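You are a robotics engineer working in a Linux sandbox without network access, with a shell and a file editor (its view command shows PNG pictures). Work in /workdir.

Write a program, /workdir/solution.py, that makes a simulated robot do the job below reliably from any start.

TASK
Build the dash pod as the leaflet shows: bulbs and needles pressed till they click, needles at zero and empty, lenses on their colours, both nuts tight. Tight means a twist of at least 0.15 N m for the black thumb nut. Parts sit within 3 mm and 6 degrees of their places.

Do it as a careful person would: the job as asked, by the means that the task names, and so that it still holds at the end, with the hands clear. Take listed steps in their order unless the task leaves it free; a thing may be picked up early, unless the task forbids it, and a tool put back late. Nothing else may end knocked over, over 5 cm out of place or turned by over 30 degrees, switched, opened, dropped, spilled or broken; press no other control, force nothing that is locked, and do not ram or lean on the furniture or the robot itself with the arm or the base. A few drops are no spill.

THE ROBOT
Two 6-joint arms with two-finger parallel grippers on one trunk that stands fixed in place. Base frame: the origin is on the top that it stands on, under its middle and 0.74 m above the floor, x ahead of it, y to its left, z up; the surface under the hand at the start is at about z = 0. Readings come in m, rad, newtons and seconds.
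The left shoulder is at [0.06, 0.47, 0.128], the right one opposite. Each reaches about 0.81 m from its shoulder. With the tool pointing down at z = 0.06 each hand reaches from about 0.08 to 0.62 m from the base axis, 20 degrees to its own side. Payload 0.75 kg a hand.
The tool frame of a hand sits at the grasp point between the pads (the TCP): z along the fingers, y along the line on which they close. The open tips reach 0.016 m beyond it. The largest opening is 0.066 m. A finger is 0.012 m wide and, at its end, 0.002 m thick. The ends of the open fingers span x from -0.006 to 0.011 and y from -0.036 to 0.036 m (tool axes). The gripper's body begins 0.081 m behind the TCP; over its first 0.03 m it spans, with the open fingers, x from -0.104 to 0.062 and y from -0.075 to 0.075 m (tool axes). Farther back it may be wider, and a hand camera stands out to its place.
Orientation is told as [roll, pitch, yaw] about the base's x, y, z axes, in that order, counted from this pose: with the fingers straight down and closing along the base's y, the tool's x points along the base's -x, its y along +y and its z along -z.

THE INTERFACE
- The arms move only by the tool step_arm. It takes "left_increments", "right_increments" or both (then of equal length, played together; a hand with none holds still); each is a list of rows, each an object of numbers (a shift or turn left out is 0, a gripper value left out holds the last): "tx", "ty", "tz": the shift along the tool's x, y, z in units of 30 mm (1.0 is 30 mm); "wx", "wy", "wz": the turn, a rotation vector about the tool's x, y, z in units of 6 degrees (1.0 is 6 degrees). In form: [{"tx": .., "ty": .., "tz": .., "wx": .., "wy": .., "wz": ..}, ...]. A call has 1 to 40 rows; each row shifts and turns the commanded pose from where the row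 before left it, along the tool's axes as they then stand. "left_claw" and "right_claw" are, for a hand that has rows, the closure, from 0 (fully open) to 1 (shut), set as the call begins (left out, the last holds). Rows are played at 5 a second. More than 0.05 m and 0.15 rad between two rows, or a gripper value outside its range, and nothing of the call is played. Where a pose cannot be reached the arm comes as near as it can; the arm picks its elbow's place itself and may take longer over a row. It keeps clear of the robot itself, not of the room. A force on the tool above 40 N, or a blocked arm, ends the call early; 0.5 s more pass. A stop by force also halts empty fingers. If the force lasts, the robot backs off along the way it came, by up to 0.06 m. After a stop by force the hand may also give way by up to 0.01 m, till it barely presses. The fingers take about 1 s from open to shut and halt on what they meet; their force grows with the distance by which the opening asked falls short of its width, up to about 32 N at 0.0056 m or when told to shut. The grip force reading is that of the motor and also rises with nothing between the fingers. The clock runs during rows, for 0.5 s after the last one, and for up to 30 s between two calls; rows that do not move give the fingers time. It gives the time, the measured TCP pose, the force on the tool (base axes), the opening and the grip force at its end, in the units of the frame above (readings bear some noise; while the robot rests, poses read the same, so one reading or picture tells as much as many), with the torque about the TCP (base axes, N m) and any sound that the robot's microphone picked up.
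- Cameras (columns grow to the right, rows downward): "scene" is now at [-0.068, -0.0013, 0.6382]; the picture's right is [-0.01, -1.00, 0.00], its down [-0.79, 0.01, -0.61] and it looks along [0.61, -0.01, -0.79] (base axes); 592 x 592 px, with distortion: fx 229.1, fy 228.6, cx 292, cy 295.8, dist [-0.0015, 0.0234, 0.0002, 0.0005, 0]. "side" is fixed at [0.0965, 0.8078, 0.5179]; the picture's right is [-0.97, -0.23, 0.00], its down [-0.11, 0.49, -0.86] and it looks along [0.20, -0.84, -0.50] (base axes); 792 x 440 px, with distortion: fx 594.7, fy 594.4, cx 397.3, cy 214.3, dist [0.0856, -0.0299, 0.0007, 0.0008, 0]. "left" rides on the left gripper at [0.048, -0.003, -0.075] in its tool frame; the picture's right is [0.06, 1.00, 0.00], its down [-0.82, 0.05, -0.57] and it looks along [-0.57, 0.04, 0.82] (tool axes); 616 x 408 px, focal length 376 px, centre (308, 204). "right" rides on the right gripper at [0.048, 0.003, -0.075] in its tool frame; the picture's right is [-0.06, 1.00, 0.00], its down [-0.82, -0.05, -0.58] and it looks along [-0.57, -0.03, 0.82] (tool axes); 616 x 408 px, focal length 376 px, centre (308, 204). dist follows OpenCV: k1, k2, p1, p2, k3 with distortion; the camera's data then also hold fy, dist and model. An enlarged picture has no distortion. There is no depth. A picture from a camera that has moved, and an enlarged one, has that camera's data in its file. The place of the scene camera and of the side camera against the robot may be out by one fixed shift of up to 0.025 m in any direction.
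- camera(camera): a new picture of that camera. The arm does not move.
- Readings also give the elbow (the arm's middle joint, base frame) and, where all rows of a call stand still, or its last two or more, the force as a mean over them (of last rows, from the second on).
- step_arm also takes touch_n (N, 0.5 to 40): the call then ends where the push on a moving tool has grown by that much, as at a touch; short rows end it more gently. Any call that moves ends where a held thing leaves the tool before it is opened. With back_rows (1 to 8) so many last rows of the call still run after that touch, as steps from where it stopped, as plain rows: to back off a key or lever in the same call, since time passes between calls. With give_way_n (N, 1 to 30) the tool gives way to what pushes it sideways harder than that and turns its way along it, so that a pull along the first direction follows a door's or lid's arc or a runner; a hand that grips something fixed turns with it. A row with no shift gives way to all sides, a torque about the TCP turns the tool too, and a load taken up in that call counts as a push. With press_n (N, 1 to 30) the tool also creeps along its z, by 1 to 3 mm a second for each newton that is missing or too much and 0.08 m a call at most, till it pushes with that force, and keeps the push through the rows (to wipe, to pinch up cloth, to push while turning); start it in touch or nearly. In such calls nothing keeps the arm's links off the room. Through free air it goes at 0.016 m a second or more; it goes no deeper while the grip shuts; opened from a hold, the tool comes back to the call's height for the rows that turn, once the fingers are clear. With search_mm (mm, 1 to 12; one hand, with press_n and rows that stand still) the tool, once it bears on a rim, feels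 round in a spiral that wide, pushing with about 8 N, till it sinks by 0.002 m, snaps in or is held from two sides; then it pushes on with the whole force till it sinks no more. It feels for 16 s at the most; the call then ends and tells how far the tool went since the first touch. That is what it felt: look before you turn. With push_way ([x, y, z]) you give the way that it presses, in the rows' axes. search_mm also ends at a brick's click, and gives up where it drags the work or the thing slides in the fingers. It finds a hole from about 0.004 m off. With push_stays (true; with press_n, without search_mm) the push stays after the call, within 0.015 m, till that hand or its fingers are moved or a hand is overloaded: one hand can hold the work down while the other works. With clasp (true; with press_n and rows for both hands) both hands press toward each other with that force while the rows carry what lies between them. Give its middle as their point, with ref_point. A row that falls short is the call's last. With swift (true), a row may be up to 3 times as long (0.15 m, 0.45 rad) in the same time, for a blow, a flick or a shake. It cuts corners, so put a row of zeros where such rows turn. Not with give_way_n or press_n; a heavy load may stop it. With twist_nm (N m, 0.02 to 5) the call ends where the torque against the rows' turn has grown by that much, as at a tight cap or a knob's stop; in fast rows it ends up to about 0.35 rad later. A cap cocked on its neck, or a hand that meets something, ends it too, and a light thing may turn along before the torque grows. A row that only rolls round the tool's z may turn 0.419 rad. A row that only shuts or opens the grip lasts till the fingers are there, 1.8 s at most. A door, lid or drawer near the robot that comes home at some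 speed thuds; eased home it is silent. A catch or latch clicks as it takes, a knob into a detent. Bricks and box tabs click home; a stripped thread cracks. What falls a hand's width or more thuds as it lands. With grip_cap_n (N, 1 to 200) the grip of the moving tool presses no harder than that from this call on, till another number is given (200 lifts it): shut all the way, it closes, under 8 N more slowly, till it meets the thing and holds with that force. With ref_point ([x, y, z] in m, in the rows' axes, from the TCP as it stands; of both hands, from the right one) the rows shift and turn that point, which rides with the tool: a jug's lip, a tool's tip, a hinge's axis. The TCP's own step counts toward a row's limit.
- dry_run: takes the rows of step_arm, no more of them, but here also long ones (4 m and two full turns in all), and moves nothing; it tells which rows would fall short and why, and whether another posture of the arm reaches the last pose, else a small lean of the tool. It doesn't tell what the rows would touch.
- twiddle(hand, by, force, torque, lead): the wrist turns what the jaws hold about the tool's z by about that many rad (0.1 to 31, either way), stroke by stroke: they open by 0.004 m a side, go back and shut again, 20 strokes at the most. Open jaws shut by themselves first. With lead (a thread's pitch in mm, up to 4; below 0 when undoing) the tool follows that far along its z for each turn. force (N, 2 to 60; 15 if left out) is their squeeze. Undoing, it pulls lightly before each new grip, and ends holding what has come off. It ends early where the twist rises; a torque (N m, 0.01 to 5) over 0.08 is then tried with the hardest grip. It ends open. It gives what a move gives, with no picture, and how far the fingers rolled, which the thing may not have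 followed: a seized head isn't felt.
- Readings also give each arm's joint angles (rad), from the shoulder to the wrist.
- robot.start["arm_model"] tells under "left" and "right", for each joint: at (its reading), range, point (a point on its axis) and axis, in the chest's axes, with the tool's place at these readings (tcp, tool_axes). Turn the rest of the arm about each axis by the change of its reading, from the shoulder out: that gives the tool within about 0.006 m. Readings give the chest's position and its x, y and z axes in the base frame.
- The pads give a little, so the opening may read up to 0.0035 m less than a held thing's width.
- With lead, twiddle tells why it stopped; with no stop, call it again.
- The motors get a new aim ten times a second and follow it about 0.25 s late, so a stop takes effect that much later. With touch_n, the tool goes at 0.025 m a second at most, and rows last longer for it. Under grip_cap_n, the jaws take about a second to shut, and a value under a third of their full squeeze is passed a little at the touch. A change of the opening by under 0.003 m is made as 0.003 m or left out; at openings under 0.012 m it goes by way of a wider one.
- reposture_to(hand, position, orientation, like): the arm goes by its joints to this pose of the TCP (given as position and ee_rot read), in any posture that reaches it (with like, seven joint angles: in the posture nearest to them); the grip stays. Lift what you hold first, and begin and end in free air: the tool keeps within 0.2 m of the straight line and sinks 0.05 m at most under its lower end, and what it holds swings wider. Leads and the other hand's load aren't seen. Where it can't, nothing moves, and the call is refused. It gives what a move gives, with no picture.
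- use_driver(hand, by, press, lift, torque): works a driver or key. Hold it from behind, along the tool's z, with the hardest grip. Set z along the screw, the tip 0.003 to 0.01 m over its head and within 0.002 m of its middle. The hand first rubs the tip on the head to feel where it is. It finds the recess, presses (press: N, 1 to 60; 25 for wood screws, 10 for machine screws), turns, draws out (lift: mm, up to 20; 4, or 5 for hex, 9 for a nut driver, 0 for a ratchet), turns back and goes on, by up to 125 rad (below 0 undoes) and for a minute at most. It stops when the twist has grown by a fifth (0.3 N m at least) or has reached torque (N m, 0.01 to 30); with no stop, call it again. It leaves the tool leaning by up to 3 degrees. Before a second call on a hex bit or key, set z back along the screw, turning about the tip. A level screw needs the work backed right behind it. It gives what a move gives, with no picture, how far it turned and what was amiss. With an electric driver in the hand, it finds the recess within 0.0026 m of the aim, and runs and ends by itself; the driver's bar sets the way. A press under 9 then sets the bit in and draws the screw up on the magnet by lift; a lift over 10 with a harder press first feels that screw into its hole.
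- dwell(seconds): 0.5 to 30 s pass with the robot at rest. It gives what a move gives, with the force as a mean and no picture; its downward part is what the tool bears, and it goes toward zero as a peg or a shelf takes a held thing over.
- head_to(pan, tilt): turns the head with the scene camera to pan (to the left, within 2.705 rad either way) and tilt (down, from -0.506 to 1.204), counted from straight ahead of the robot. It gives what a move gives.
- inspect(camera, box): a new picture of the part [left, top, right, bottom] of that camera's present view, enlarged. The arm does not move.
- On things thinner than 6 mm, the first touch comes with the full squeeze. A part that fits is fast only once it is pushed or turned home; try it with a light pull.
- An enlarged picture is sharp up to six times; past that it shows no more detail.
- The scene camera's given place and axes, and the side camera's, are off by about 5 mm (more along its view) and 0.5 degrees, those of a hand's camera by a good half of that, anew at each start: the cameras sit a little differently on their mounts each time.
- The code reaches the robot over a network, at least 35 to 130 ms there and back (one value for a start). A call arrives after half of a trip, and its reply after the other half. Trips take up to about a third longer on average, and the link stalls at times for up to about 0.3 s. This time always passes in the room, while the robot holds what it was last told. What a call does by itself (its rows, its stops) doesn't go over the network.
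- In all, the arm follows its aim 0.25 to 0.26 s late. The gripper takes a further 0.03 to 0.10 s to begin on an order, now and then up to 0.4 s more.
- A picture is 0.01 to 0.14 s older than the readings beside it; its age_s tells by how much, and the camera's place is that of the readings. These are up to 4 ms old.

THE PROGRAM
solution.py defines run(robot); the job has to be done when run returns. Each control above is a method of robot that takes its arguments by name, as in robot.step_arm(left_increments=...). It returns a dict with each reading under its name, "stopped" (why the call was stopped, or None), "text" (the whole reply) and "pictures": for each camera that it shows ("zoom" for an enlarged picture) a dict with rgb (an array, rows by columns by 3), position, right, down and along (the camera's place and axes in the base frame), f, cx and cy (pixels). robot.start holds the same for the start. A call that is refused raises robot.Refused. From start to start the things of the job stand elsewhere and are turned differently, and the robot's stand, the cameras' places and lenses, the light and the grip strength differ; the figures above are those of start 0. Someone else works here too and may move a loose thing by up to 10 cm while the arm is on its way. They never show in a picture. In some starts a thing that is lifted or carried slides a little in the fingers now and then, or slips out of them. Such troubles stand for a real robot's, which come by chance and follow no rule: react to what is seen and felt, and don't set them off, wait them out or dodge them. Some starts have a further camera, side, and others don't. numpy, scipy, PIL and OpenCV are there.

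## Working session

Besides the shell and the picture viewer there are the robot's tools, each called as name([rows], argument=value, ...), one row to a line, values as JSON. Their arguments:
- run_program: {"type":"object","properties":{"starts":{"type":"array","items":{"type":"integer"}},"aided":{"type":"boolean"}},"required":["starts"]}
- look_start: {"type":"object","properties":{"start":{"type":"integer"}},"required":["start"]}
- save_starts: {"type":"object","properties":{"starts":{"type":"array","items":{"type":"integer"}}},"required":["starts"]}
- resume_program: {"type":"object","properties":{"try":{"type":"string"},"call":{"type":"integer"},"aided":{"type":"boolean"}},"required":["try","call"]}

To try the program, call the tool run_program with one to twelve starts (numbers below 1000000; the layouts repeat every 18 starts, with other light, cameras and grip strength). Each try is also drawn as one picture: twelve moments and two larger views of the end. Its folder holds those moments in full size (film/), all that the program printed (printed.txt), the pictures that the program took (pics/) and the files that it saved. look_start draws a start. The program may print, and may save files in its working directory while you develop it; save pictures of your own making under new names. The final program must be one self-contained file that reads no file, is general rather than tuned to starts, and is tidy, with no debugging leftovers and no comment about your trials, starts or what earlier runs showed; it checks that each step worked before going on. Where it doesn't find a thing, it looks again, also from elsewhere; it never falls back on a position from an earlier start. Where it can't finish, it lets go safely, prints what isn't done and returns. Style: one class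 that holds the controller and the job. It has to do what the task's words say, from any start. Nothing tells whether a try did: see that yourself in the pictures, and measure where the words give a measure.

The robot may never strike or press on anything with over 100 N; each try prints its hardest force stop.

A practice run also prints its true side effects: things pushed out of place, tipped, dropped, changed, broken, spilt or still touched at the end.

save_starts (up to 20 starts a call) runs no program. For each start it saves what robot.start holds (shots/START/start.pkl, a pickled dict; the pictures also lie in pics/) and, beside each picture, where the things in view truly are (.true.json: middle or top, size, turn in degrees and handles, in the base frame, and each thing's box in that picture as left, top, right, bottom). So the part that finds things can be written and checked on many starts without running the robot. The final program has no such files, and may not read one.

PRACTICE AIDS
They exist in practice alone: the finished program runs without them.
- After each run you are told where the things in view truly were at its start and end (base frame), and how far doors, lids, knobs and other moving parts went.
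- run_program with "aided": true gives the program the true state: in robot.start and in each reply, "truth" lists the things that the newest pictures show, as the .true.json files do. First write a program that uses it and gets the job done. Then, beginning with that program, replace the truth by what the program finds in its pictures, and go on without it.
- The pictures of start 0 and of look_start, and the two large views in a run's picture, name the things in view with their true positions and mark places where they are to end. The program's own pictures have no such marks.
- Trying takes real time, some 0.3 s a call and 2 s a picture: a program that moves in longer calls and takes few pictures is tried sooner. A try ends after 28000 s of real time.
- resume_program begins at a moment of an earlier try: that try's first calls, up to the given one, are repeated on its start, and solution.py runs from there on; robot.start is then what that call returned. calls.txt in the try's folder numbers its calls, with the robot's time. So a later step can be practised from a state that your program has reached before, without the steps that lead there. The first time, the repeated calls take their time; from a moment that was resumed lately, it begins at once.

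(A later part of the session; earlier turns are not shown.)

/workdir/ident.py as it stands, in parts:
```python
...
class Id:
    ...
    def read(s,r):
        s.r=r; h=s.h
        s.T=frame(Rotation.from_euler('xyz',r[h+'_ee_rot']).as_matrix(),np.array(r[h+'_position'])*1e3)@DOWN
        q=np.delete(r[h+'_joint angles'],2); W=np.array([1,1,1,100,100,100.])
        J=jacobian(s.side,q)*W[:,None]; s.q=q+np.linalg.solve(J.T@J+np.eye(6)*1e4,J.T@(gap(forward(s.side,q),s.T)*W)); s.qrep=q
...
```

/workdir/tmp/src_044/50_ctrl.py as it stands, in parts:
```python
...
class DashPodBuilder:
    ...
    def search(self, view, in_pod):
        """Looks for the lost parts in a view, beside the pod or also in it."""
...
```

```bash
cd /workdir && cat src/70_hand.py
```

```text
    # ------------------------------------------------------------ handling

    def measure(self, arm, part, far=None):
        """Measures anew a part that lies before a hand, and tells by how much it was off (mm).

        `far` is a view from the head with no hand in the way.
        """
        kind, before = part.kind, part.pose
        self.remap(part)
        views = [far or self.overview(part.pose), self.look(arm)]
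        spread = spread_along(np.eye(4), (3, 3, 1), (kind.sway, kind.sway, 0.15))
        fit = fit_near(views, kind, part.pose, self.heights, spread, 0.97)
        if min(fit.share, fit.last) < 0.6:
            other = seek_at(views, kind, carry(part.pose, kind.middle[None])[0], self.heights)
            other = fit_near(views, kind, other.pose, self.heights, spread, 0.97) if other and other.good else fit
            fit = other if other.share > fit.share + 0.12 else fit
        self.note('refit', part, views, fit, part.pose, spread)
        if not fit.there:
            raise Trouble('the %s is not where it was' % kind.name)
        part.pose = turned_like(kind, fit.pose, before)
        return np.linalg.norm(gap(before, part.pose) * (1, 1, 1, 20, 20, 20))

    def holds(self, arm):
        return arm.held is not None and arm.held.width - 3.5 < arm.width < arm.held.width + 1

    def check_grip(self, arm, part):
        """Measures how a part sits in the hand."""
        kind = part.kind
        if not self.holds(arm):
            raise Trouble('the %s is not in the hand' % kind.name)
        views, tool = [self.overview(self.tool(arm) @ part.grip), self.look(arm)], self.tool(arm)
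        guess = tool @ pinched(kind, part.grip)
        axes = tool @ spin('y', -lean_of(inverse(part.grip)))
        spread = spread_along(axes, (2.0, 0.3, 2.0), (0.02, 2 * kind.sway, 0.1))
        fit = fit_near(views, kind, guess, self.heights, spread, 0.65 if kind.turns else 0.58)
        for swing in (0.6, -0.6, 1.2, -1.2):
            if fit.last < 0.45 and kind.size < 40:
                other = fit_near(views, kind, tool @ PAD @ spin('y', swing) @ inverse(tool @ PAD) @ guess, self.heights, spread, 1.0)
                fit = other if other.last > 0.6 and other.good else fit
        self.note('grip', part, views, fit, guess, spread)
        if not (fit.there or fit.last > 0.33):
            raise Trouble('the %s sits askew in the hand' % kind.name)
        part.grip = inverse(tool) @ fit.pose

    def check_aim(self, arm, part, seat):
        """Measures how a part sits in the hand and makes sure that it can still get to its seat that way."""
        self.check_grip(arm, part)
        if not np.isfinite(self.seat_costs(arm, part, seat[None], (0.0, 1.5, 3.5), -0.03)).all():
            raise Trouble('the %s has slid in the hand' % part.kind.name)

    def plan_pick(self, part):
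        """The arm, the grasp and their cost for a part; of several loose parts that are alike, it becomes the handiest."""
        self.remap(part)
        onward, plans = self.onward_costs(part), []
        for other in self.parts:
            loose = other.kind is part.kind and not (other.done or other.clicked or part.clicked)
            if other.pose is not None and (loose or other is part):
                self.remap(other)
                other.pose = level(other.kind, other.pose)
                arm, grasp, cost = self.best_grasp(other, other.pose, onward)
                urgent = (other is part and self.moves > 0) or np.all(np.abs(other.pose[:2, 3]) < (60, 95))
                plans.append((cost - 100 * urgent, arm, grasp, other))
        cost, arm, grasp, other = min(plans, key=lambda plan: plan[0])
        self.note('grasp', part.kind.name, arm.name, 'lean %.0f cost %.1f' % (np.degrees(lean_of(grasp)), cost), 'ENDS' * int(by_ends(grasp)))
        part.pose, other.pose = other.pose, part.pose
        self.remap()
        return arm, grasp, cost

    def rake(self, part):
        """Draws a part that no grasp can get at into the open with one finger, and looks where it has gone."""
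        width, before = min(66.0, opening(part.kind.width) + 10), part.pose
        arm, tool = self.best_rake(part, width)
        self.note('rake', arm.name, (tool @ shift(PAD_MIDDLE, width / 2, TIP))[:3, 3], -tool[:3, 1])
        far, height = self.overview(before), over_top(part.kind, before, inverse(before) @ tool) + 2
        self.jaws(arm, width)
        self.travel(arm, joints_for(arm, raised(tool, height + 25)))
        if self.measure(arm, part, far) < 6:
            tool = shift(*gap(before, part.pose)[:2]) @ tool
            self.glide(arm, raised(tool, height + 4), 5)
            bias = self.settle(arm, raised(tool, height), (0.8, 0.8, 4), tries=4)
            self.settle(arm, tool, (1.5, 1.5, 1.0), tries=3, bias=bias)
            self.glide(arm, tool @ shift(y=-RAKE), 3)
            self.lift(arm, 35)
        self.survey()
        if part.pose is None:
            raise Trouble('the %s has rolled out of sight' % part.kind.name)

    def reach_for(self, part):
        """Brings open fingers close over a part; gives the arm and the grasp."""
        for _ in range(4):
            arm, grasp, cost = self.plan_pick(part)
            if not np.isfinite(cost):
                self.rake(part)
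                continue
            part.width = part.kind.length if by_ends(grasp) else part.kind.width
            far, height = self.overview(part.pose), over_top(part.kind, part.pose, grasp)
            self.jaws(arm, self.widest(part, part.pose @ grasp))
            self.travel(arm, joints_for(arm, raised(part.pose @ grasp, max(34.0, height + 18))))
            if self.measure(arm, part, far) < 4:
                self.glide(arm, raised(part.pose @ grasp, height + 16))
                self.glide(arm, raised(part.pose @ grasp, height), 5)
                if self.measure(arm, part) < 8:
                    return arm, grasp
                self.lift(arm, 25)
                self.remap()
        raise Trouble('the hand does not get to the %s' % part.kind.name)

    def widest(self, part, tool):
        """The widest opening for which there is room round a part."""
        self.remap(part)
        widths = np.minimum(opening(part.width) + np.array([6, 3, 0]), 66)
        width = next((width for width in widths if room(self.grown, tool[None], width)[0] > 2), widths[-1])
        self.remap()
        return width

    def pinch(self, arm, grasp, part):
        """Lowers the fingers round a part and shuts them; with little play, they are first lined up over it."""
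        tool, bias = part.pose @ grasp, np.zeros(3)
        height = gap(tool @ PAD, self.tool(arm) @ PAD)[2] / np.hypot(*tool[:2, 1])
        miss = gap(self.tool(arm) @ PAD, raised(tool, height) @ PAD)[:2]
        if height > 5 and np.linalg.norm(miss) > max((arm.width - part.width) / 2 - 3, 0.8):
            bias = self.settle(arm, raised(tool, height), (0.8, 0.8, 4), tries=4, bias=0.3 * miss)
        self.settle(arm, tool, (1.2, 1.2, 0.8), tries=4, bias=bias)
        self.jaws(arm, 0, rows=5)
        self.note('closed', arm, tool)
        arm.held, part.grip = part, inverse(self.tool(arm)) @ part.pose

    def take(self, arm, grasp, part):
        """Shuts the fingers, which stand close over their place, on a part and lifts it."""
        self.pinch(arm, grasp, part)
        part.pose = None
        self.glide(arm, shift(z=30.0) @ self.tool(arm))
        self.check_grip(arm, part)
        return arm

    def push(self, arm, goal, force, rows=3):
        """Leads the tool to a pose and has it lean downward there with a force."""
        q = joints_for(arm, goal)
        if not slack(q) > -0.05:
            raise Trouble('the %s arm cannot reach its goal' % arm.name)
        give = -force * jacobian(arm.side, q)[2] / 1000 / STIFFNESS
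        way = np.clip((q + give - arm.q) / 0.003, -1, 1)
        aims = list(np.linspace(arm.aim_q, aim_for(arm.side, q, way) + give, rows + 1)[1:])
        self.play(arm, aims + aims[-1:])

    def ease(self, arm):
        """Takes the load off the tool where it is."""
        self.play(arm, list(np.linspace(arm.aim_q, aim_for(arm.side, arm.q, 0), 4)[1:]))

    def let_go(self, arm, part):
        self.ease(arm)
        part.pose, arm.held = self.tool(arm) @ part.grip, None
        self.jaws(arm, opening(part.width), rows=4)

    def set_down(self, arm, part):
        """Puts a part on the board; one that comes to lie on its side is taken again from its other end."""
        station, tumble = self.best_station(arm, part)
        self.note('station', (station @ part.grip)[:3, 3], (station @ part.grip)[:3, 2], tumble)
        self.travel(arm, joints_for(arm, shift(z=25.0) @ station))
        self.look(arm)
        self.glide(arm, shift(z=5.0) @ station, 5)
        self.dip(arm, station, (3, 1.5, 0))
        self.push(arm, station, 2)
        self.let_go(arm, part)
        if not tumble:
            return self.lift(arm, 30)
        part.pose = level(part.kind, part.pose)
        same_line = (part.pose @ part.kind.grasps)[..., :3, 1] @ station[:3, 1] > 0.98
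        onward = self.onward_costs(part) + np.where([other is arm for other in self.arms], 0, np.inf)[:, None, None]
        _, grasp, cost = self.best_grasp(part, part.pose, onward, same_line)
        self.note('tumble', 'lean %.0f cost %.1f' % (np.degrees(lean_of(grasp)), cost))
        if not np.isfinite(cost):
            return self.lift(arm, 30)
        self.lift(arm, 3)
        self.glide(arm, shift(z=3.0) @ part.pose @ grasp)
        if part.kind.round and self.measure(arm, part) > 9:
            return self.lift(arm, 30)
        self.take(arm, grasp, part)

    def enter(self, arm, part, seat):
        """Lowers a part at its seat, each time with a better aim, till it has found its way in."""
        kind = part.kind
        self.travel(arm, joints_for(arm, shift(z=kind.clear + 22) @ seat @ inverse(part.grip)))
        self.check_aim(arm, part, seat)
        self.glide(arm, shift(z=kind.clear + 7) @ seat @ inverse(part.grip), 5)
        self.check_aim(arm, part, seat)
        bias = self.settle(arm, shift(z=kind.clear + 3) @ seat @ inverse(part.grip), (0.8, 0.8, 2.5), part.grip, 3)
        heights = np.arange(kind.clear + 2, kind.mouth - 5.1, -1.75)
        sight = spin('z', np.arctan2(*(seat - self.tool(arm) @ arm.mount)[1::-1, 3]))
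        for probe in carry(sight, PROBES):
            self.dip(arm, shift(*bias + probe) @ seat @ inverse(part.grip), heights)
            miss = gap(self.tool(arm) @ part.grip, seat)
            self.note('peck', miss * (1, 1, 1, 57, 57, 57), bias, probe, arm.force)
            if -miss[2] < kind.mouth - 2:
                part.grip = inverse(self.tool(arm)) @ shift(*-probe) @ self.tool(arm) @ part.grip
                return
            bias[:2] += np.clip(0.4 * (miss + np.r_[probe, 0, 0, 0])[:2], -1, 1)
            bias[2] -= 0.8 * (arm.force[2] < 5)
            self.dip(arm, shift(*bias[:2]) @ seat @ inverse(part.grip), [kind.mouth + 6] * 2)
            self.check_aim(arm, part, seat)
            heights = kind.mouth + np.arange(5.5, -5.1, -1.75)
        raise Trouble('the %s does not go into its seat' % kind.name)

    def set_to_zero(self, arm, part, seat):
        """Turns a needle that is on its spindle, but not yet fast, till it is seen to point at zero."""
        for _ in range(4):
            self.check_grip(arm, part)
            miss = gap(self.tool(arm) @ part.grip, seat)
            if abs(miss[5]) < np.radians(2):
                return
            self.dip(arm, seat @ inverse(part.grip), [-miss[2]] * 3)
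        raise Trouble('the %s does not come to zero' % part.kind.name)

    def insert(self, arm, part, seat):
        """Puts the held part into its seat, presses it there if it has to click, and lets it go."""
        kind = part.kind
        self.heard = ''
        self.enter(arm, part, seat)
        if kind.turns and kind.clicks and 'snap' not in self.heard:
            self.set_to_zero(arm, part, seat)
        height = gap(seat, self.tool(arm) @ part.grip)[2]
        if height > 2:
            self.dip(arm, seat @ inverse(part.grip), np.arange(height - 1.5, 0, -2))
        for force in (3, 7, 11) if kind.clicks else (3,):
            self.push(arm, seat @ inverse(part.grip), force)
            self.note('pushed', arm, part, seat, force)
            part.clicked = 'snap' in self.heard
            if part.clicked:
                break
        if not part.clicked:
            self.ease(arm)
            self.check_grip(arm, part)
            miss = gap(self.tool(arm) @ part.grip @ shift(*kind.middle), seat @ shift(*kind.middle))
            if np.linalg.norm(miss[:2]) > 3 or -miss[2] > kind.mouth - 1 or np.linalg.norm(miss[3:5]) > 0.3:
                raise Trouble('the %s has not gone into its seat' % kind.name)
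        self.let_go(arm, part)
        self.lift(arm, 30)
        part.clicked = 'snap' in self.heard
        self.check_seat(arm, part)

    def check_seat(self, arm, part):
        """Measures a part at its seat, with the hand that put it there and, once that has gone, with the head."""
        self.remap()
        near = self.look(arm)
        self.park(arm)
        self.remap(part)
        part.pose = self.fit_seat([self.overview(part.seat), near], part)
        self.remap()
        if part.pose is None:
            raise Trouble('the %s is not in its seat' % part.kind.name)

    def fit_seat(self, views, part):
        """The pose of a part if it is at its seat or nearly so, else None."""
        kind = part.kind
        spread = spread_along(np.eye(4), (0.7, 0.7, 1.5), (kind.sway / 2, kind.sway / 2, 0.05 + 0.1 * kind.clicks))
        fit = fit_near(views, kind, part.seat, self.heights, spread, 0.97)
        self.note('seat', part, views, fit, part.seat, spread)
        return fit.pose if part.clicked or (fit.share > 0.35 and fit.share + fit.colour > 0.7) else None

    def press(self, part):
        """Presses on the top of a part with shut fingers till it clicks."""
        top = part.seat @ shift(z=part.kind.length)
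        tools = top @ spin('z', TURNS) @ DOWN @ shift(-PAD_MIDDLE, 0.0, -TIP)
        self.remap(part)
        costs = self.stance_costs(tools, 0.0)
        if not np.isfinite(costs).any():
            raise Trouble('no hand can press the %s' % part.kind.name)
        side, turn = np.unravel_index(costs.argmin(), costs.shape)
        arm, tool = self.arms[side], tools[turn]
        self.remap()
        self.jaws(arm, 0)
        self.travel(arm, joints_for(arm, shift(z=25.0) @ tool))
        self.look(arm)
        self.glide(arm, shift(z=9.0) @ tool, 5)
        self.look(arm)
        bias = self.settle(arm, shift(z=4.5) @ tool, (0.8, 0.8, 1.5), tries=5)
        self.heard = ''
        self.dip(arm, shift(*bias) @ tool, (3, 1.5, 0))
        for force in range(6, 37, 5):
            self.push(arm, tool, force)
            self.note('press', force, gap(tool @ PAD, self.tool(arm) @ PAD) * (1, 1, 1, 57, 57, 57), arm.force)
            part.clicked = 'snap' in self.heard
            if part.clicked or self.tool(arm)[2, 3] < tool[2, 3] - 3:
                break
        self.ease(arm)
        self.glide(arm, shift(z=25.0) @ tool, 6)
        self.check_seat(arm, part)

    @staticmethod
    def seated(part):
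        """Whether a part was last measured in its seat."""
        kind, middle = part.kind, shift(*part.kind.middle)
        miss = gap(part.seat @ middle, part.pose @ middle)
        if part.clicked and kind.name == 'bulb':
            return True
        level_enough = part.pose[2, 2] > np.cos(np.radians(9 if kind.round else 6 if kind.clicks else 4.5))
        turned_right = kind.round or abs(miss[5]) < np.radians(3 if kind.clicks > part.clicked else 5)
        return np.linalg.norm(miss[:2]) < 2.5 and abs(miss[2]) < 2.5 and level_enough and turned_right

    def bring(self, part):
        """Brings a part from where it lies to its seat, with new grasps on the way if need be."""
        for self.moves in range(6):
            arm = next((arm for arm in self.arms if arm.held is part), None) or self.take(*self.reach_for(part), part)
            self.remap()
            seat = self.best_seat(arm, part)
            if seat is not None:
                return self.start_nut(arm, part, seat) if part.kind.name == 'nut' else self.insert(arm, part, seat)
            self.set_down(arm, part)
        raise Trouble('no way was found to bring the %s to its seat' % part.kind.name)
```

```bash
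cd /workdir && cat ev.sh lg.sh ed.py; grep -n "TROUBLE\|DROP\|=====" runs/044_start202/log.txt | head -60
```

```text
for d in runs/$1_start*; do echo "== $d: $(grep -c DONE $d/log.txt) done, $(tail -1 $d/log.txt) | $(tail -1 $d/printed.txt)"; grep "TROUBLE" $d/log.txt | cut -c1-150 | head -${2:-8}; done
# usage: lg.sh run start t0 t1 [extra filter]
awk -v a=$3 -v b=$4 '$1>=a && $1<=b' runs/$1_start$2/log.txt | grep -v "stops so far\|joints allow" | grep -v "${5:-look\|settle\|twist\|found\|stroke}" | sed 's/  */ /g; s/\[ /[/g; s/ \]/]/g' | cut -c1-170
def sub(f,a,b,c=1):
    import glob
    f=glob.glob('/workdir/src/%s*'%f)[0] if f[0].isdigit() else f
    s=open(f).read(); assert a in s,(f,a); open(f,'w').write(s.replace(a,b,c))
def between(f,a,b,new):
    import glob
    f=glob.glob('/workdir/src/%s*'%f)[0] if f[0].isdigit() else f
    s=open(f).read(); i=s.index(a); j=s.index(b,i) if b else len(s); open(f,'w').write(s[:i]+new+s[j:])
1:0 ===== bulb
64:192 ===== bulb
98:279 ===== bulb
124:342 ===== bulb
161:432 ===== bulb
210:557 ===== orange lens
238:626 ===== red lens
262:688 ===== blue lens
287:747 ===== green lens
314:811 ===== fuel gauge
342:887 ===== speedometer
371:966 ===== short needle
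398:1024 ===== long needle
422:1075 ===== cover
445:1140 ===== nut
467:1220 DROP nut [-86.35 -14.47  91.11]
469:1224 TROUBLE DROPPED nut
474:1234 ===== nut
567:1439 ===== nut
```

```bash
cd /workdir && grep -n "TROUBLE\|=====" runs/044_start91/log.txt | head -40; cat runs/044_start202/printed.txt | tail -30 | cut -c1-300
```

```text
1:0 ===== bulb
74:234 ===== bulb
101:295 ===== bulb
140:400 ===== bulb
178:503 ===== bulb
224:631 ===== orange lens
250:700 ===== red lens
274:762 ===== blue lens
298:820 ===== green lens
322:879 ===== fuel gauge
383:1030 TROUBLE the fuel gauge does not go into its seat
384:1036 ===== fuel gauge
397:1066 ===== speedometer
423:1137 ===== short needle
449:1193 ===== long needle
473:1246 ===== cover
498:1316 ===== nut
611:1611 ===== nut
627:1650 TROUBLE the right arm was stopped: stopped in row 6 (right hand): the force on the tool passed its limit at 40 N (the readings are from after the stop); the commanded pose is now the measured one
628:1654 ===== nut
Trouble: DROPPED nut
The dash pod is built.
```

```bash
cd /workdir && sh lg.sh 044 91 879 1066 "look\|found"; echo; sh lg.sh 044 202 0 192 "look\|found\|settle"
```

```text
879 seat #88 green lens s0.73 l0.62 c0.96 [96, 110] moved [-0.3 0.2 0.3 0.2 0. -0.] at [-27.3 51.3 26.3] err [-0.3 0.2 0.5] tilt 0/0 yaw -0/-86.0
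879 DONE green lens [-0.28 0.23 0.3 0.22 0.04 -0.01] real 810 cpu 86
879 ===== fuel gauge
879 grasp fuel gauge left lean -30 cost 5.1 
887 refit #89 fuel gauge s0.87 l0.90 c0.90 [330, 153] moved [2.3 1.7 -3.1 0.4 -0.4 0.1] at [54.8 368.6 6.3] err [-0.4 -0.4 0.2] tilt 19/18 yaw -110/-109.0
887 grasp fuel gauge left lean -30 cost 5.1 
896 refit #90 fuel gauge s0.87 l0.88 c0.89 [314, 165] moved [0.1 -0. 0. -0.1 -0.1 -0.] at [55. 368.5 6.3] err [-0.3 -0.4 0.2] tilt 19/18 yaw -110/-109.0
902 refit #91 fuel gauge s0.72 l0.57 c0.85 [284, 286] moved [-0.1 -0. 0.1 -0.1 -0.3 -0.1] at [55. 368.5 6.4] err [-0.4 -0.4 0.3] tilt 19/18 yaw -110/-109.0
910 settle [1.3 -0.19 -0.69] [0. 0. 0.] [1.1 0.9 2.2]
912 settle [0.89 0.84 -1.19] [0.52 0. -0.28] [-0.1 0.2 2.3]
915 settle [-1.02 0.27 -0.1] [0.88 0.34 -0.75] [2.1 0.2 3.6]
917 closed [1.2 -0.46 -0.21 0.12 0.02 0.08] w 38.3 F [0.77 -0.23 3.01]
920 grip #92 fuel gauge s0.64 l0.75 c0.82 [224, 243] moved [-0.1 -0.2 -1.6 3.5 -0.5 -0.7] at [56.6 369. 33.6] err [0.1 -0.8 0.6] tilt 16/16 yaw -111/-106.0
927 grip #93 fuel gauge s0.62 l0.66 c0.81 [28, 244] moved [0. -0. -0. -0.2 -0.1 -0.1] at [27. -52.8 57.4] err [-0. -0.8 0.2] tilt 0/1 yaw -90/-86.0
930 grip #94 fuel gauge s0.66 l0.67 c0.75 [27, 244] moved [0. 0. 0. 0. -0. -0.2] at [28.1 -47.4 38.3] err [0.1 -0.6 0.] tilt 1/0 yaw -90/-86.0
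933 settle [3.49 -2.35 5.78] [0. 0. 0.] [-3.4 5.4 1.5]
936 settle [1.26 0.83 2.95] [1.4 -0.94 1.5] [2. -4.8 2.5]
940 settle [0.16 2.11 -1.28] [1.9 -0.61 2.68] [0.9 -2.5 3.1]
944 peck [-0.24 1.88 -7.4 0.32 0.04 0.27] [1.9 0.24 2.17] [0. 0. 0.] [2.1 -5. 7.9]
946 grip #95 fuel gauge s0.66 l0.67 c0.77 [28, 246] moved [0. 0. 0. 0. -0.1 -0.4] at [32.6 -51.1 39.6] err [-0.5 -0.1 0.3] tilt 0/1 yaw -91/-85.0
951 peck [-1.6 0.45 -7.42 0.24 0.06 -0.07] [1.81 0.99 2.17] [0. 0. 0.] [-0.4 0. 4.9]
953 grip #96 fuel gauge s0.67 l0.67 c0.77 [27, 245] moved [0. 0. 0. -0. -0.1 -0.1] at [32.2 -49. 40.] err [0.2 -0.1 -0.3] tilt 0/0 yaw -90/-85.0
958 peck [-0.32 -0.75 -7.52 0.43 0.17 0.28] [1.17 1.17 1.37] [0. 0. 0.] [0.8 -3.6 5.1]
960 grip #97 fuel gauge s0.66 l0.66 c0.78 [26, 245] moved [0. -0. -0. 0. -0.1 -0.1] at [32.8 -49.7 37.9] err [-0.2 0.2 0.6] tilt 0/0 yaw -90/-85.0
965 peck [-0.76 -0.29 -7.19 0.47 0.16 -0.15] [1.04 0.87 1.37] [0. 0. 0.] [0.7 -1. 7.]
967 grip #98 fuel gauge s0.65 l0.64 c0.74 [26, 243] moved [0. -0. -0. 0.1 -0.1 -0.5] at [31.3 -48.4 33.6] err [-0.7 -0.5 0.3] tilt 0/0 yaw -91/-85.0
972 peck [-0.94 1.82 -7.09 0.64 0.3 0.06] [0.73 0.75 1.37] [0.49 -1.31 0.] [2.8 -4.4 7.7]
974 grip #99 fuel gauge s0.68 l0.66 c0.80 [22, 243] moved [0.4 0.1 0. 0. -0.1 6.2] at [30.6 -49.4 41.1] err [-0.1 -0.4 -0.1] tilt 0/1 yaw -84/-84.0
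979 peck [1.29 -2.56 -7.8 0.22 -0.06 0.1] [0.55 0.95 1.37] [-0.49 1.31 0.] [-6.5 10. 6.3]
981 grip #100 fuel gauge s0.67 l0.66 c0.72 [85, 243] moved [0. 0.1 0. 0.1 -0.1 -0.2] at [31.8 -49.2 37.4] err [-0.2 -0.3 0.1] tilt 0/0 yaw -90/-90.0
987 peck [-1.03 -0.79 -7.36 0.18 0.25 -0.11] [0.88 0.45 1.37] [1.12 0.42 0.] [-0.1 0.2 5.2]
988 grip #101 fuel gauge s0.64 l0.64 c0.73 [83, 243] moved [0. -0. 0. -0. -0.1 0.] at [32. -48.9 33.4] err [-0.1 0. 0.1] tilt 0/1 yaw -90/-90.0
993 peck [2.21 1.92 -8.01 0.46 0.01 0.11] [0.91 0.31 1.37] [-1.12 -0.42 0.] [2.2 -2.2 6.]
995 grip #102 fuel gauge s0.74 l0.66 c0.75 [82, 242] moved [0. 0. 0. 0.1 -0. 0.4] at [30.9 -49.4 38.4] err [-0. -0.5 0.1] tilt 0/0 yaw -90/-90.0
1000 peck [0.3 2.52 -7.36 0.18 -0.39 0.09] [1.35 0.91 1.37] [0.97 -2.62 0.] [1.6 -1.8 11.7]
1003 grip #103 fuel gauge s0.68 l0.67 c0.74 [86, 243] moved [0. 0.1 0. 0. -0. -0.2] at [29.5 -48.8 38.4] err [-0.3 0.1 0.1] tilt 1/0 yaw -90/-91.0
1008 peck [-0.06 -1.8 -8.08 0.62 -0.02 -0.06] [1.86 0.86 1.37] [-0.97 2.62 0.] [4.3 -6.5 9.7]
1009 grip #104 fuel gauge s0.70 l0.68 c0.73 [86, 243] moved [0. 0. -0. 0.1 -0. -0.1] at [30.9 -48. 37.9] err [-0. -0.1 0.6] tilt 0/0 yaw -90/-90.0
1013 peck [0.2 -0.41 -5.27 0.4 -0.08 -0.12] [1.44 1.19 1.37] [0. 0. 0.] [2.6 -5.2 3.]
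1016 grip #105 fuel gauge s0.72 l0.67 c0.74 [87, 243] moved [0. -0. 0. 0. -0. 0.1] at [32.3 -47.2 39.5] err [0.3 -0.4 0.3] tilt 0/0 yaw -90/-90.0
1021 peck [-3.81 3.87 -7.51 0.76 0.42 0.19] [1.52 1.03 0.57] [1.46 -3.94 0.] [3.1 -4.7 6.9]
1023 grip #106 fuel gauge s0.69 l0.68 c0.72 [80, 242] moved [0. 0.1 0. 0.1 -0. 0.5] at [30.7 -49.3 39.2] err [-0.2 -0.4 0.9] tilt 0/0 yaw -89/-90.0
1028 peck [2.43 -3.84 -7.93 0.53 0.18 0.24] [0.59 1. 0.57] [-1.46 3.94 0.] [-0.6 2.5 7.4]
1030 grip #107 fuel gauge s0.68 l0.68 c0.74 [88, 242] moved [-0. -0. -0. 0.1 -0. -0.3] at [31.4 -47. 35.8] err [0.5 -0.1 0.5] tilt 0/0 yaw -90/-91.0
1030 TROUBLE the fuel gauge does not go into its seat
1036 ===== fuel gauge
1038 grip #108 fuel gauge s0.64 l0.67 c0.77 [86, 242] moved [0. -0. -0. 0. -0.1 -0.1] at [32.5 -48.6 58.2] err [-0.4 0.2 -0.] tilt 0/0 yaw -90/-91.0
1042 grip #109 fuel gauge s0.72 l0.66 c0.76 [87, 242] moved [0. -0. -0. -0. -0.1 0.] at [32.5 -49.4 44.5] err [0.5 -0.5 0.2] tilt 0/0 yaw -90/-90.0
1046 settle [-0.07 -0.28 0.53] [0. 0. 0.] [0.7 -1.2 2.4]
1049 peck [0.25 -0.17 -1.38 -0.1 -0.17 -0.15] [0. 0. 0.] [0. 0. 0.] [-1.3 0.4 2.2]
1050 pushed 3 [-0.24 -0.5 0.6 -0.26 -0.1 0.03] w 38.1 F [-2.9 3.5 6.9]
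1051 grip #110 fuel gauge s0.66 l0.68 c0.75 [74, 222] moved [-0. 0.3 0.1 0.7 0.1 0.9] at [31.6 -50.1 26.7] err [-0.3 -0.3 0.5] tilt 0/0 yaw -89/-90.0
1066 seat #111 fuel gauge s0.76 l0.67 c0.84 [312, 254] moved [-0.2 0.1 0.8 0.7 0.6 0.6] at [31.7 -49.8 26.9] err [-0.2 -0. 0.6] tilt 1/0 yaw -89/-90.0
1066 DONE fuel gauge [-0.16 0.05 0.84 0.72 0.61 0.63] real 1060 cpu 130
1066 ===== speedometer
1066 grasp speedometer left lean -20 cost 3.4 

0 ===== bulb
12 foot 0.894754946231842 [0.63 19.39 -0.]
12 foot 0.902374267578125 [1.7 15.7 -0.]
12 slide [0. 0. 0. 0. 0. 0.]
123 grasp bulb left lean -52 cost 6.1 
137 refit #17 bulb s0.79 l0.75 c0.85 [212, 159] moved [0.1 -0. -0. 0. 0. 0.1] at [-147.4 231.3 17.9] err [-0.1 -0.3 -0.] tilt 90/90 yaw 160/51.0
141 refit #18 bulb s0.70 l0.68 c0.77 [149, 156] moved [0. -0.1 -0. -0.2 -0.4 0.5] at [-147.4 231.1 17.8] err [-0.1 -0.4 -0.1] tilt 89/90 yaw 153/51.0
149 closed [-0.6 -0.08 -0.53 -0.19 0.18 0.15] w 10.3 F [4.2 -3.17 6.46]
151 grip #19 bulb s0.60 l0.58 c0.65 [84, 99] moved [-0. 0. -0. 0.3 0.7 -0.] at [-148.3 231.7 47.3] err [0. -0.8 0.3] tilt 90/90 yaw -103/96.0
158 grip #20 bulb s0.68 l0.69 c0.41 [40, 99] moved [0.2 0.2 0.2 -0.1 0. 0.] at [-24.6 -51.8 55.] err [-0.6 0.2 0.2] tilt 0/1 yaw 45/45.0
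160 grip #21 bulb s0.61 l0.61 c0.28 [38, 99] moved [0.1 0. 0. -0.4 0.3 0.] at [-25.3 -51.4 42.2] err [-0.2 -0.3 0.4] tilt 0/1 yaw 45/45.0
165 peck [-0.55 0.91 -6.27 0.31 -0.14 0.03] [0. 0. 0.] [0. 0. 0.] [-1.2 4.2 6.6]
168 grip #22 bulb s0.60 l0.54 c0.22 [44, 99] moved [-0. -0.1 -0. -0.1 0.1 0.] at [-27.1 -50.3 39.8] err [-0.1 -0.3 -0.] tilt 0/1 yaw 45/45.0
171 peck [0.09 -0.4 -1.77 -0.02 -0.02 -0.06] [-0.22 0.36 0.] [0. 0. 0.] [0. 1.7 3.9]
173 pushed 3 [0.33 -0. 0.87 -0.14 -0.16 0.02] w 10.3 F [-1. 1.6 7.2]
174 pushed 7 [0.29 -0.09 0.59 0.11 0.15 0.35] w 10.3 F [-3.1 2.1 12.7]
176 pushed 11 [0.43 -0.42 0.56 -0.16 -0.02 0.18] w 10.3 F [2.2 -1.4 18.6]
177 REPLY {'heard': 'snap'}
177 grip #23 bulb s0.56 l0.43 c0.04 [25, 77] moved [-0.1 -0.1 -0. -0.6 0.6 0.] at [-26.9 -51.2 28.] err [0.2 -0.1 0.2] tilt 1/1 yaw 45/45.0
180 REPLY {'heard': 'pop'}
192 seat #24 bulb s0.76 l0.67 c0.82 [114, 111] moved [0.2 -0.2 1.4 0.7 -0.3 -0.7] at [-26.7 -51. 28.4] err [0.2 -0.2 0.6] tilt 1/0 yaw -1/45.0
192 DONE bulb [0.21 -0.16 1.44 0.73 -0.26 -0.66] real 181 cpu 29
192 ===== bulb
192 grasp bulb left lean -52 cost 5.9 
```

```bash
cd /workdir && sh lg.sh 044 91 1316 1700 "look\|found\|twist"; ls runs/044_start202 runs/044_start202/film
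```

```text
1316 seat #139 cover s0.56 l0.62 c0.36 [490, 93] moved [-0.2 -0.9 0.2 -0.1 -0.1 0.] at [-0.1 -0.9 38.2] err [-0.1 0.1 0.1] tilt 0/0 yaw 0/-90.0
1316 DONE cover [-0.16 -0.87 0.22 -0.09 -0.08 0.02] real 1320 cpu 176
1316 ===== nut
1316 grasp nut right lean 10 cost 21.3 
1323 refit #140 nut s0.56 l0.30 c0.86 [149, 131] moved [-0. 0.1 -0. -0. -0. -0.] at [-24.2 -339.9 12.4] err [-0.2 0.1 0.4] tilt 0/0 yaw -31/-128.0
1329 refit #141 nut s0.48 l0.29 c0.90 [132, 131] moved [0.2 -0.1 -0.1 -0. -0. -0.] at [-24. -339.9 12.3] err [-0. 0.1 0.3] tilt 0/0 yaw -31/-128.0
1334 settle [0. 0.64 -0.54] [0. 0. 0.] [1.2 0.2 3.]
1336 closed [0.18 -0.65 0.13 -0.01 -0.09 -0.17] w 22.4 F [2.55 0.48 4.18]
1339 grip #142 nut s0.47 l0.53 c0.81 [75, 86] moved [0.2 -0.1 -0. 0. -0.1 0.] at [-23.7 -340.2 41.2] err [0.2 -0.2 0.2] tilt 0/0 yaw -31/-128.0
1339 station [-99.32 53.41 12.01] [-0. 0. 1.] False
1362 grasp nut left lean 0 cost -97.1 
1383 refit #143 nut s0.51 l0.50 c0.68 [18, 132] moved [0.1 0.1 -0.5 -0.2 0.5 0.] at [-99.2 52.6 12.1] err [-0.1 0.7 0.1] tilt 1/0 yaw 110/97.0
1388 refit #144 nut s0.53 l0.54 c0.82 [47, 132] moved [0.1 0. 0. -0. 0.1 -0.] at [-99.1 52.6 12.1] err [-0. 0.7 0.1] tilt 1/0 yaw 110/97.0
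1393 settle [0.17 1.14 -1.05] [0. 0. 0.] [0.9 -2.2 3.9]
1396 settle [-0.4 0.05 -2.13] [0. 0.46 -0.42] [0.5 -1.6 3.]
1399 settle [0.07 -1.16 1.08] [0. 0.46 -1.27] [-1.5 2.6 3.9]
1402 settle [-0.09 0.51 -0.46] [0. -0.01 -0.84] [1.4 -2.4 2.8]
1404 closed [-0.13 -0.4 0.07 -0.46 0.03 -0.04] w 22.7 F [0.42 -0.39 3.85]
1407 grip #145 nut s0.65 l0.64 c0.80 [14, 90] moved [0. -0. -0.1 0. -0. 0.] at [-99.5 51.5 41.9] err [-0.4 -0.5 -0.1] tilt 1/0 yaw 110/97.0
1420 grip #146 nut s0.55 l0.55 c0.88 [0, 89] moved [0. -0. -0. -0. 0. 0.] at [27.4 95.7 99.] err [0.4 -0.3 0.] tilt 0/1 yaw 60/47.0
1423 grip #147 nut s0.57 l0.57 c0.90 [0, 90] moved [-0. -0. -0. -0. -0. 0.] at [26.7 96.1 83.3] err [-0.3 0.1 0.3] tilt 0/1 yaw 60/47.0
1426 settle [-0.33 1.28 -0.9] [0. 0. 0.] [-0.2 -1.3 2.3]
1429 settle [-0.02 0.11 -0.3] [-0.13 0.51 0.] [3.6 -3.3 4.6]
1430 pushed 3 [0.04 -0.13 0.19 -0.18 -0.06 0.07] w 22.1 F [-4.3 6.2 6.7]
1438 sunk 0.5991813190945123 [-6.5 7.8 -18.8]
1448 settle [-0.99 0.83 -1.36] [0. 0. 0.] [2.3 -2.1 3.6]
1451 settle [0.58 -2.03 2.71] [-0.39 0.33 -0.54] [-8.2 11. -2.9]
1455 settle [1.35 0.01 0.47] [-0.16 -0.48 0.54] [-2.9 4.7 0.9]
1458 settle [-1.41 1.25 -2.42] [0.38 -0.48 0.54] [0.9 -3. 2.8]
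1466 stroke 6.25 0.05 [27.38 95.35 95.27]
1475 settle [0.06 0.23 2.33] [0. 0. 0.] [-3.2 4.6 0.5]
1478 settle [0.11 -0.11 -1.28] [0. 0. 0.93] [2. -2.8 2.9]
1486 stroke 5.13591539835673 0.08 [24.95 97.12 91.47]
1495 settle [-0.01 0.07 -0.17] [0. 0. 0.] [-0.4 0. 2.5]
1503 stroke 4.021830796713459 0.06 [25.98 96.52 91.58]
1512 settle [-0.4 -1.37 0.53] [0. 0. 0.] [-1.4 1.6 2.5]
1514 settle [0.01 1.6 0.99] [0. -0.55 0.] [-3.7 5.7 0.4]
1518 settle [-0.47 -1.62 2.34] [0. 0.09 0.4] [4.7 -5.2 3.2]
1521 settle [-1.15 -0.05 -1.06] [0. -0.56 1.33] [0.1 -0.3 3.3]
1529 stroke 2.907746195070189 0.04 [26.29 96.03 90.98]
1538 settle [0.46 -0.36 0.7] [0. 0. 0.] [-2.4 5.4 0.6]
1574 settle [0.07 0. -0.75] [0. 0. 0.] [1. -2.4 3.6]
1611 seat #148 nut s0.39 l0.23 c0.40 [143, 132] moved [-0.9 0.2 -0.1 0.1 0. 0.1] at [25.1 96.2 65.2] err [0.1 -0.8 0.2] tilt 0/0 yaw 0/36.0
1611 DONE nut [-0.92 0.22 -0.06 0.09 0.02 0.05] real 1688 cpu 195
1611 ===== nut
1611 grasp nut right lean 0 cost 2.7 
1617 refit #149 nut s0.57 l0.33 c0.86 [143, 133] moved [-0.3 0.5 0.6 -0.2 -0.3 0.1] at [-99.4 -336.4 13.1] err [-0.4 -0.4 1.1] tilt 1/0 yaw -46/119.0
1623 refit #150 nut s0.51 l0.40 c0.90 [122, 133] moved [-0. 0.1 -0. -0. 0. 0.] at [-99.4 -336.4 13.1] err [-0.4 -0.3 1.1] tilt 1/0 yaw -46/119.0
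1628 settle [1.28 0.65 0.25] [0. 0. 0.] [0.5 1. 4.2]
1630 settle [0.8 0.03 0.15] [0.51 0.26 0.] [-0.6 0.9 2.9]
1632 closed [-1.17 -0.22 -0.91 -0.12 0.27 0.11] w 22.1 F [-0.8 -0.32 4.09]
1634 grip #151 nut s0.42 l0.46 c0.92 [42, 88] moved [-0.1 0.1 -0.3 0.1 0.1 -0.] at [-101.4 -336.9 43.3] err [-0.4 0.2 1.3] tilt 1/0 yaw -46/119.0
1645 grip #152 nut s0.58 l0.56 c0.86 [61, 88] moved [-0.6 -0.2 -3.1 0.8 -1.5 -0.3] at [25.3 -95.8 94.3] err [0.1 0.1 0.3] tilt 2/2 yaw -153/12.0
1647 grip #153 nut s0.53 l0.55 c0.89 [61, 88] moved [-0.1 -0. -0.1 -0. -0. -0.] at [26.3 -97.2 82.2] err [0.3 -0.3 0.2] tilt 0/0 yaw -153/12.0
1650 REPLY {'stopped': 'stopped in row 6 (right hand): the force on the tool passed its limit at 40 N (the readings are from after the stop); the commanded pose is now th
1650 TROUBLE the right arm was stopped: stopped in row 6 (right hand): the force on the tool passed its limit at 40 N (the readings are from after the stop); the commande
1654 ===== nut
1656 grip #154 nut s0.60 l0.58 c0.87 [62, 88] moved [0.1 0. 0. 0.1 -0.2 -0.] at [27.2 -95.5 97.5] err [0.1 -0.5 0.5] tilt 0/1 yaw -153/13.0
1659 grip #155 nut s0.48 l0.52 c0.94 [60, 88] moved [0. -0. 0. 0.1 -0.1 -0.] at [26. -95.4 81.4] err [-0. -0.5 0.4] tilt 0/1 yaw -153/13.0
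1662 settle [0.53 0.15 0.01] [0. 0. 0.] [2. 3.1 10.4]
1663 pushed 3 [-0.51 -0.17 -0.09 0.08 0.01 0.07] w 22.1 F [2.2 2.3 11.8]
1671 sunk 1.3197622715305641 [-5.7 -4.9 -15.6]
1680 settle [0.74 0.04 0.48] [0. 0. 0.] [2.2 1.8 2.1]
1687 stroke 6.25 0.09 [24.84 -97.1 92.75]
1696 settle [1.72 0.52 3.55] [0. 0. 0.] [2.6 2.8 1.8]
1700 settle [-0.5 0.81 -0.8] [0.69 0.21 1.42] [-0.3 0.1 3.]
runs/044_start202:
calls.txt
film
film.png
log.pkl
log.txt
ov
pics
printed.txt
solution.py

runs/044_start202/film:
00_0s.png
01_56s.png
02_97s.png
03_160s.png
04_258s.png
05_368s.png
06_569s.png
07_747s.png
08_923s.png
09_1140s.png
10_1341s.png
11_1635s.png
```

```bash
cd /workdir && grep -ho "'heard': '[^']*'" runs/*/log.txt | sort | uniq -c; grep "pop" runs/*/log.txt | cut -c1-200; awk '{ if ($0 ~ /17[3-9]\.|18[0-2]\./) print }' runs/044_start202/calls.txt | cut -c1-260 | head -30
```

```text
      2 'heard': 'pop'
    334 'heard': 'snap'
      2 'heard': 'thud'
runs/042_start88/log.txt:472    REPLY {'heard': 'pop'}
runs/044_start202/log.txt:180    REPLY {'heard': 'pop'}
95 174.3 s step_arm
96 175.7 s step_arm
97 176.9 s step_arm
98 177.0 s inspect
99 177.1 s camera
100 180.3 s step_arm
101 181.9 s step_arm
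655 1173.0 s step_arm
656 1173.0 s camera
657 1175.1 s step_arm
658 1176.8 s step_arm
659 1178.2 s step_arm
660 1179.4 s step_arm
661 1181.0 s step_arm
```

```bash
cd /workdir && sh lg.sh 042 88 440 490 "look\|found"; sed -n 93,106p runs/044_start202/calls.txt; grep -B3 -A3 "'pop'" runs/044_start202/log.txt | cut -c1-200; grep -B4 -A2 "thud" runs/*/log.txt | cut -c1-200; ls runs/044_start202/pics | sed -n 1,400p | tr '\n' ' ' | cut -c1-1500
```

```text
442 refit #52 bulb s0.78 l0.78 c0.90 [7, 157] moved [0. 0.1 0. 0. 0.1 0.3] at [-102.2 367.4 6.1] err [-0.3 0.1 0.] tilt 91/90 yaw 170/82.0
445 settle [-0.06 -0.67 -0.23] [0. 0. 0.] [0.4 -0.8 4.]
447 closed [0.22 0.63 -0.23 -0.15 -0.14 -0.18] w 10.2 F [-1.43 0.76 6.67]
449 grip #53 bulb s0.58 l0.67 c0.85 [41, 98] moved [0.2 -0. 0. 0. 0.2 0.] at [-101.4 369.1 35.5] err [-0.5 -0.2 0.5] tilt 90/90 yaw -136/81.0
457 grip #54 bulb s0.42 l0.42 c-0.27 [0, 98] moved [0. 0. 0.1 -0. -0.1 0.] at [-27.2 18.4 55.6] err [-1.3 0.4 0.8] tilt 0/0 yaw 180/-164.0
460 grip #55 bulb s0.53 l0.53 c-0.18 [0, 98] moved [0. 0. 0.1 0. -0.5 -0.] at [-26.9 16.2 42.3] err [-1. 0.2 0.5] tilt 1/0 yaw 180/-164.0
464 settle [0.46 -0.39 0.57] [0. 0. 0.] [-1.6 1.3 2.]
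466 peck [0.74 -0.17 -1.88 -0.17 0.11 0.32] [0. 0. 0.] [0. 0. 0.] [-0.6 2.9 2.7]
468 pushed 3 [-0.62 -0.21 1.57 0.14 -0.09 -0.33] w 10.2 F [-2.1 8.5 7.2]
470 pushed 7 [-0.65 -0.36 1.37 -0.03 -0.07 -0.21] w 10.2 F [-1.1 0.4 13.1]
471 REPLY {'heard': 'snap'}
471 pushed 11 [-0.74 -0.14 0.47 0.03 -0.09 -0.23] w 10.2 F [-1.4 -0.8 17.6]
472 REPLY {'heard': 'pop'}
473 REPLY {'heard': 'snap'}
482 seat #56 bulb s0.73 l0.60 c0.62 [106, 102] moved [-0.1 0. 0.4 -0.1 1.5 0.5] at [-27.4 17. 27.4] err [-0.1 0. 0.6] tilt 2/0 yaw 0/-165.0
482 DONE bulb [-0.06 0.02 0.4 -0.11 1.51 0.47] real 543 cpu 49
482 ===== bulb
482 grasp bulb left lean 0 cost 81.9 ENDS
93 171.3 s step_arm
94 172.9 s step_arm
95 174.3 s step_arm
96 175.7 s step_arm
97 176.9 s step_arm
98 177.0 s inspect
99 177.1 s camera
100 180.3 s step_arm
101 181.9 s step_arm
102 184.4 s step_arm
103 184.6 s camera
104 191.5 s step_arm
105 191.6 s inspect
106 192.9 s inspect
177    REPLY {'heard': 'snap'}
177    look left share 0.42 [-0.13  0.19 -0.18  0.74  1.58  1.64]
177 grip #23 bulb s0.56 l0.43 c0.04 [25, 77] moved [-0.1 -0.1 -0.  -0.6  0.6  0. ] at [-26.9 -51.2  28. ] err [ 0.2 -0.1  0.2] tilt 1/1 yaw 45/45.0
180    REPLY {'heard': 'pop'}
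184    look left share 0.66 [-0.19 -0.47 -0.14 -0.77 -1.43 -0.79]
192 seat #24 bulb s0.76 l0.67 c0.82 [114, 111] moved [ 0.2 -0.2  1.4  0.7 -0.3 -0.7] at [-26.7 -51.   28.4] err [ 0.2 -0.2  0.6] tilt 1/0 yaw -1/45.0
192 DONE bulb [ 0.21 -0.16  1.44  0.73 -0.26 -0.66] real 181 cpu 29
runs/044_start202/log.txt-1215 closed [-0.51 -0.07 -0.84 -0.3  -0.03 -0.14] w 22.2 F [ 0.58 -2.14  3.67]
runs/044_start202/log.txt-1218    look left share 0.60 [ 0.31 -0.28 -0.46 -0.32  1.21 -0.1 ]
runs/044_start202/log.txt-1218 grip #134 nut s0.50 l0.50 c0.82 [8, 87] moved [-0.1  0.1 -0.2  0.1  0.1 -0. ] at [-103.6  -19.5   38.9] err [-0.6  0.5 -0.1] tilt 0/0 yaw -39/153.0
runs/044_start202/log.txt-1220 DROP nut [-86.35 -14.47  91.11]
runs/044_start202/log.txt:1222    REPLY {'heard': 'thud'}
runs/044_start202/log.txt-1224 TROUBLE DROPPED nut
runs/044_start202/log.txt-1234 slide [-0.27  0.33  0.    0.    0.   -0.14]
--
runs/044_start206/log.txt-428 closed [ 0.47  0.02 -0.21 -0.14 -0.1  -0.14] w 10.1 F [0.62 0.12 3.41]
runs/044_start206/log.txt-431    look left share 0.00 [0. 0. 0. 0. 0. 0.]
runs/044_start206/log.txt-431 grip #47 bulb s0.65 l0.77 c0.72 [112, 103] moved [-0.  -0.1  0.1 -0.3  0.1 -0. ] at [ -6.3 283.1  47.9] err [ 0.3 -0.7 -0.2] tilt 91/90 yaw 57/157.0
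runs/044_start206/log.txt-434 DROP bulb [ -8.68 276.97 111.81]
runs/044_start206/log.txt:435    REPLY {'heard': 'thud'}
runs/044_start206/log.txt-437 TROUBLE DROPPED bulb
runs/044_start206/log.txt-444 slide [0.03 0.04 0.   0.   0.   0.11]
000_left.json 000_left.png 000_right.json 000_right.png 000_scene.json 000_scene.png 000_side.json 000_side.png 007_scene.json 007_scene.png 008_zoom.json 008_zoom.png 009_zoom.json 009_zoom.png 010_zoom.json 010_zoom.png 011_zoom.json 011_zoom.png 012_zoom.json 012_zoom.png 013_zoom.json 013_zoom.png 014_zoom.json 014_zoom.png 015_zoom.json 015_zoom.png 016_zoom.json 016_zoom.png 017_zoom.json 017_zoom.png 018_zoom.json 018_zoom.png 019_zoom.json 019_zoom.png 020_zoom.json 020_zoom.png 021_zoom.json 021_zoom.png 028_left.json 028_left.png 032_left.json 032_left.png 036_left.json 036_left.png 040_left.json 040_left.png 044_left.json 044_left.png 048_left.json 048_left.png 052_left.json 052_left.png 060_right.json 060_right.png 064_right.json 064_right.png 068_right.json 068_right.png 071_right.json 071_right.png 075_right.json 075_right.png 079_right.json 079_right.png 082_right.json 082_right.png 083_zoom.json 083_zoom.png 089_left.json 089_left.png 093_zoom.json 093_zoom.png 094_left.json 094_left.png 100_zoom.json 100_zoom.png 1013_right.json 1013_right.png 1015_zoom.json 1015_zoom.png 101_left.json 101_left.png 103_zoom.json 103_zoom.png 104_left.json 104_left.png 107_zoom.json 107_zoom.png 108_left.json 108_left.png 112_zoom.json 112_zoom.png 113_left.json 113_left.png 120_zoom.json 120_zoom.png 121_left.json 121_left.png 126_left.json 126_left.png 129_zoom.json 129_zoom.png 130_zoom.json 130_zoom.png 133_left.json 133_left.png 137_zoom.json 137_zoom.png 138_left.json 13
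```

```bash
cd /workdir && cat > t3.py <<'E'
import glob,re,collections
import numpy as np
C=collections.Counter(); Y=collections.defaultdict(list)
for f in sorted(glob.glob('runs/0[34]*/log.txt')):
    L=open(f).read().split('\n'); name=None
    for i,l in enumerate(L):
        if '=====' in l: name=l.split('===== ')[1]
        if "'snap'" in l:
            n=L[i+1].split(); C[name,n[1],n[2] if n[1] in('pushed','press') else '']+=1
        if 'DONE' in l:
            v=np.array(re.search(r'\[(.*?)\]',l).group(1).split(),float); Y[name].append(v)
for k in sorted(C,key=str): print(k,C[k])
np.set_printoptions(precision=1,suppress=True)
for k,v in Y.items(): v=np.array(v); print(k,len(v),'mean',v.mean(0),'max',np.abs(v).max(0))
E
python t3.py
```

```text
('bulb', 'look', '') 11
('bulb', 'press', '11') 23
('bulb', 'press', '16') 97
('bulb', 'press', '21') 13
('bulb', 'pushed', '11') 62
('bulb', 'pushed', '7') 3
('long needle', 'press', '6') 1
('long needle', 'pushed', '11') 2
('long needle', 'pushed', '3') 11
('long needle', 'pushed', '7') 18
('short needle', 'peck', '') 1
('short needle', 'pushed', '11') 6
('short needle', 'pushed', '3') 6
('short needle', 'pushed', '7') 20
bulb 208 mean [ 0.  -0.   0.2 -0.  -0.   0. ] max [0.3 0.2 1.4 1.5 2.9 1.2]
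orange lens 37 mean [ 0.1  0.   0.1  0.  -0.2  0. ] max [0.5 0.6 0.3 0.7 0.6 0.2]
red lens 37 mean [ 0.1  0.1  0.  -0.1 -0.2 -0. ] max [0.5 0.5 0.4 0.9 1.2 0.3]
blue lens 37 mean [ 0.   0.2  0.   0.1 -0.1 -0. ] max [0.5 0.5 0.2 0.7 0.6 0.2]
green lens 37 mean [-0.   0.1  0.1  0.2 -0.1  0. ] max [0.5 0.6 0.5 0.7 0.5 0.2]
fuel gauge 34 mean [ 0.  -0.1  0.7  0.1  0.8  0.2] max [0.6 0.7 1.  1.2 1.3 2.1]
speedometer 33 mean [ 0.   0.2  0.5 -0.   0.2 -0.2] max [0.8 0.9 0.8 0.4 0.8 1.2]
short needle 33 mean [-0.  -0.2  0.3  0.2 -0.4  0.3] max [0.6 0.7 0.5 0.8 1.2 1.1]
long needle 32 mean [-0.   0.1  0.3 -0.  -0.3 -0.1] max [0.8 1.2 0.6 1.1 1.1 2. ]
cover 32 mean [ 0.1 -0.2 -0.  -0.1 -0.  -0. ] max [0.8 0.9 1.1 0.2 0.5 0.4]
nut 62 mean [-0.6  0.1 -0.4 -0.  -0.1 -0. ] max [1.3 0.7 1.1 0.2 0.2 0.1]
```

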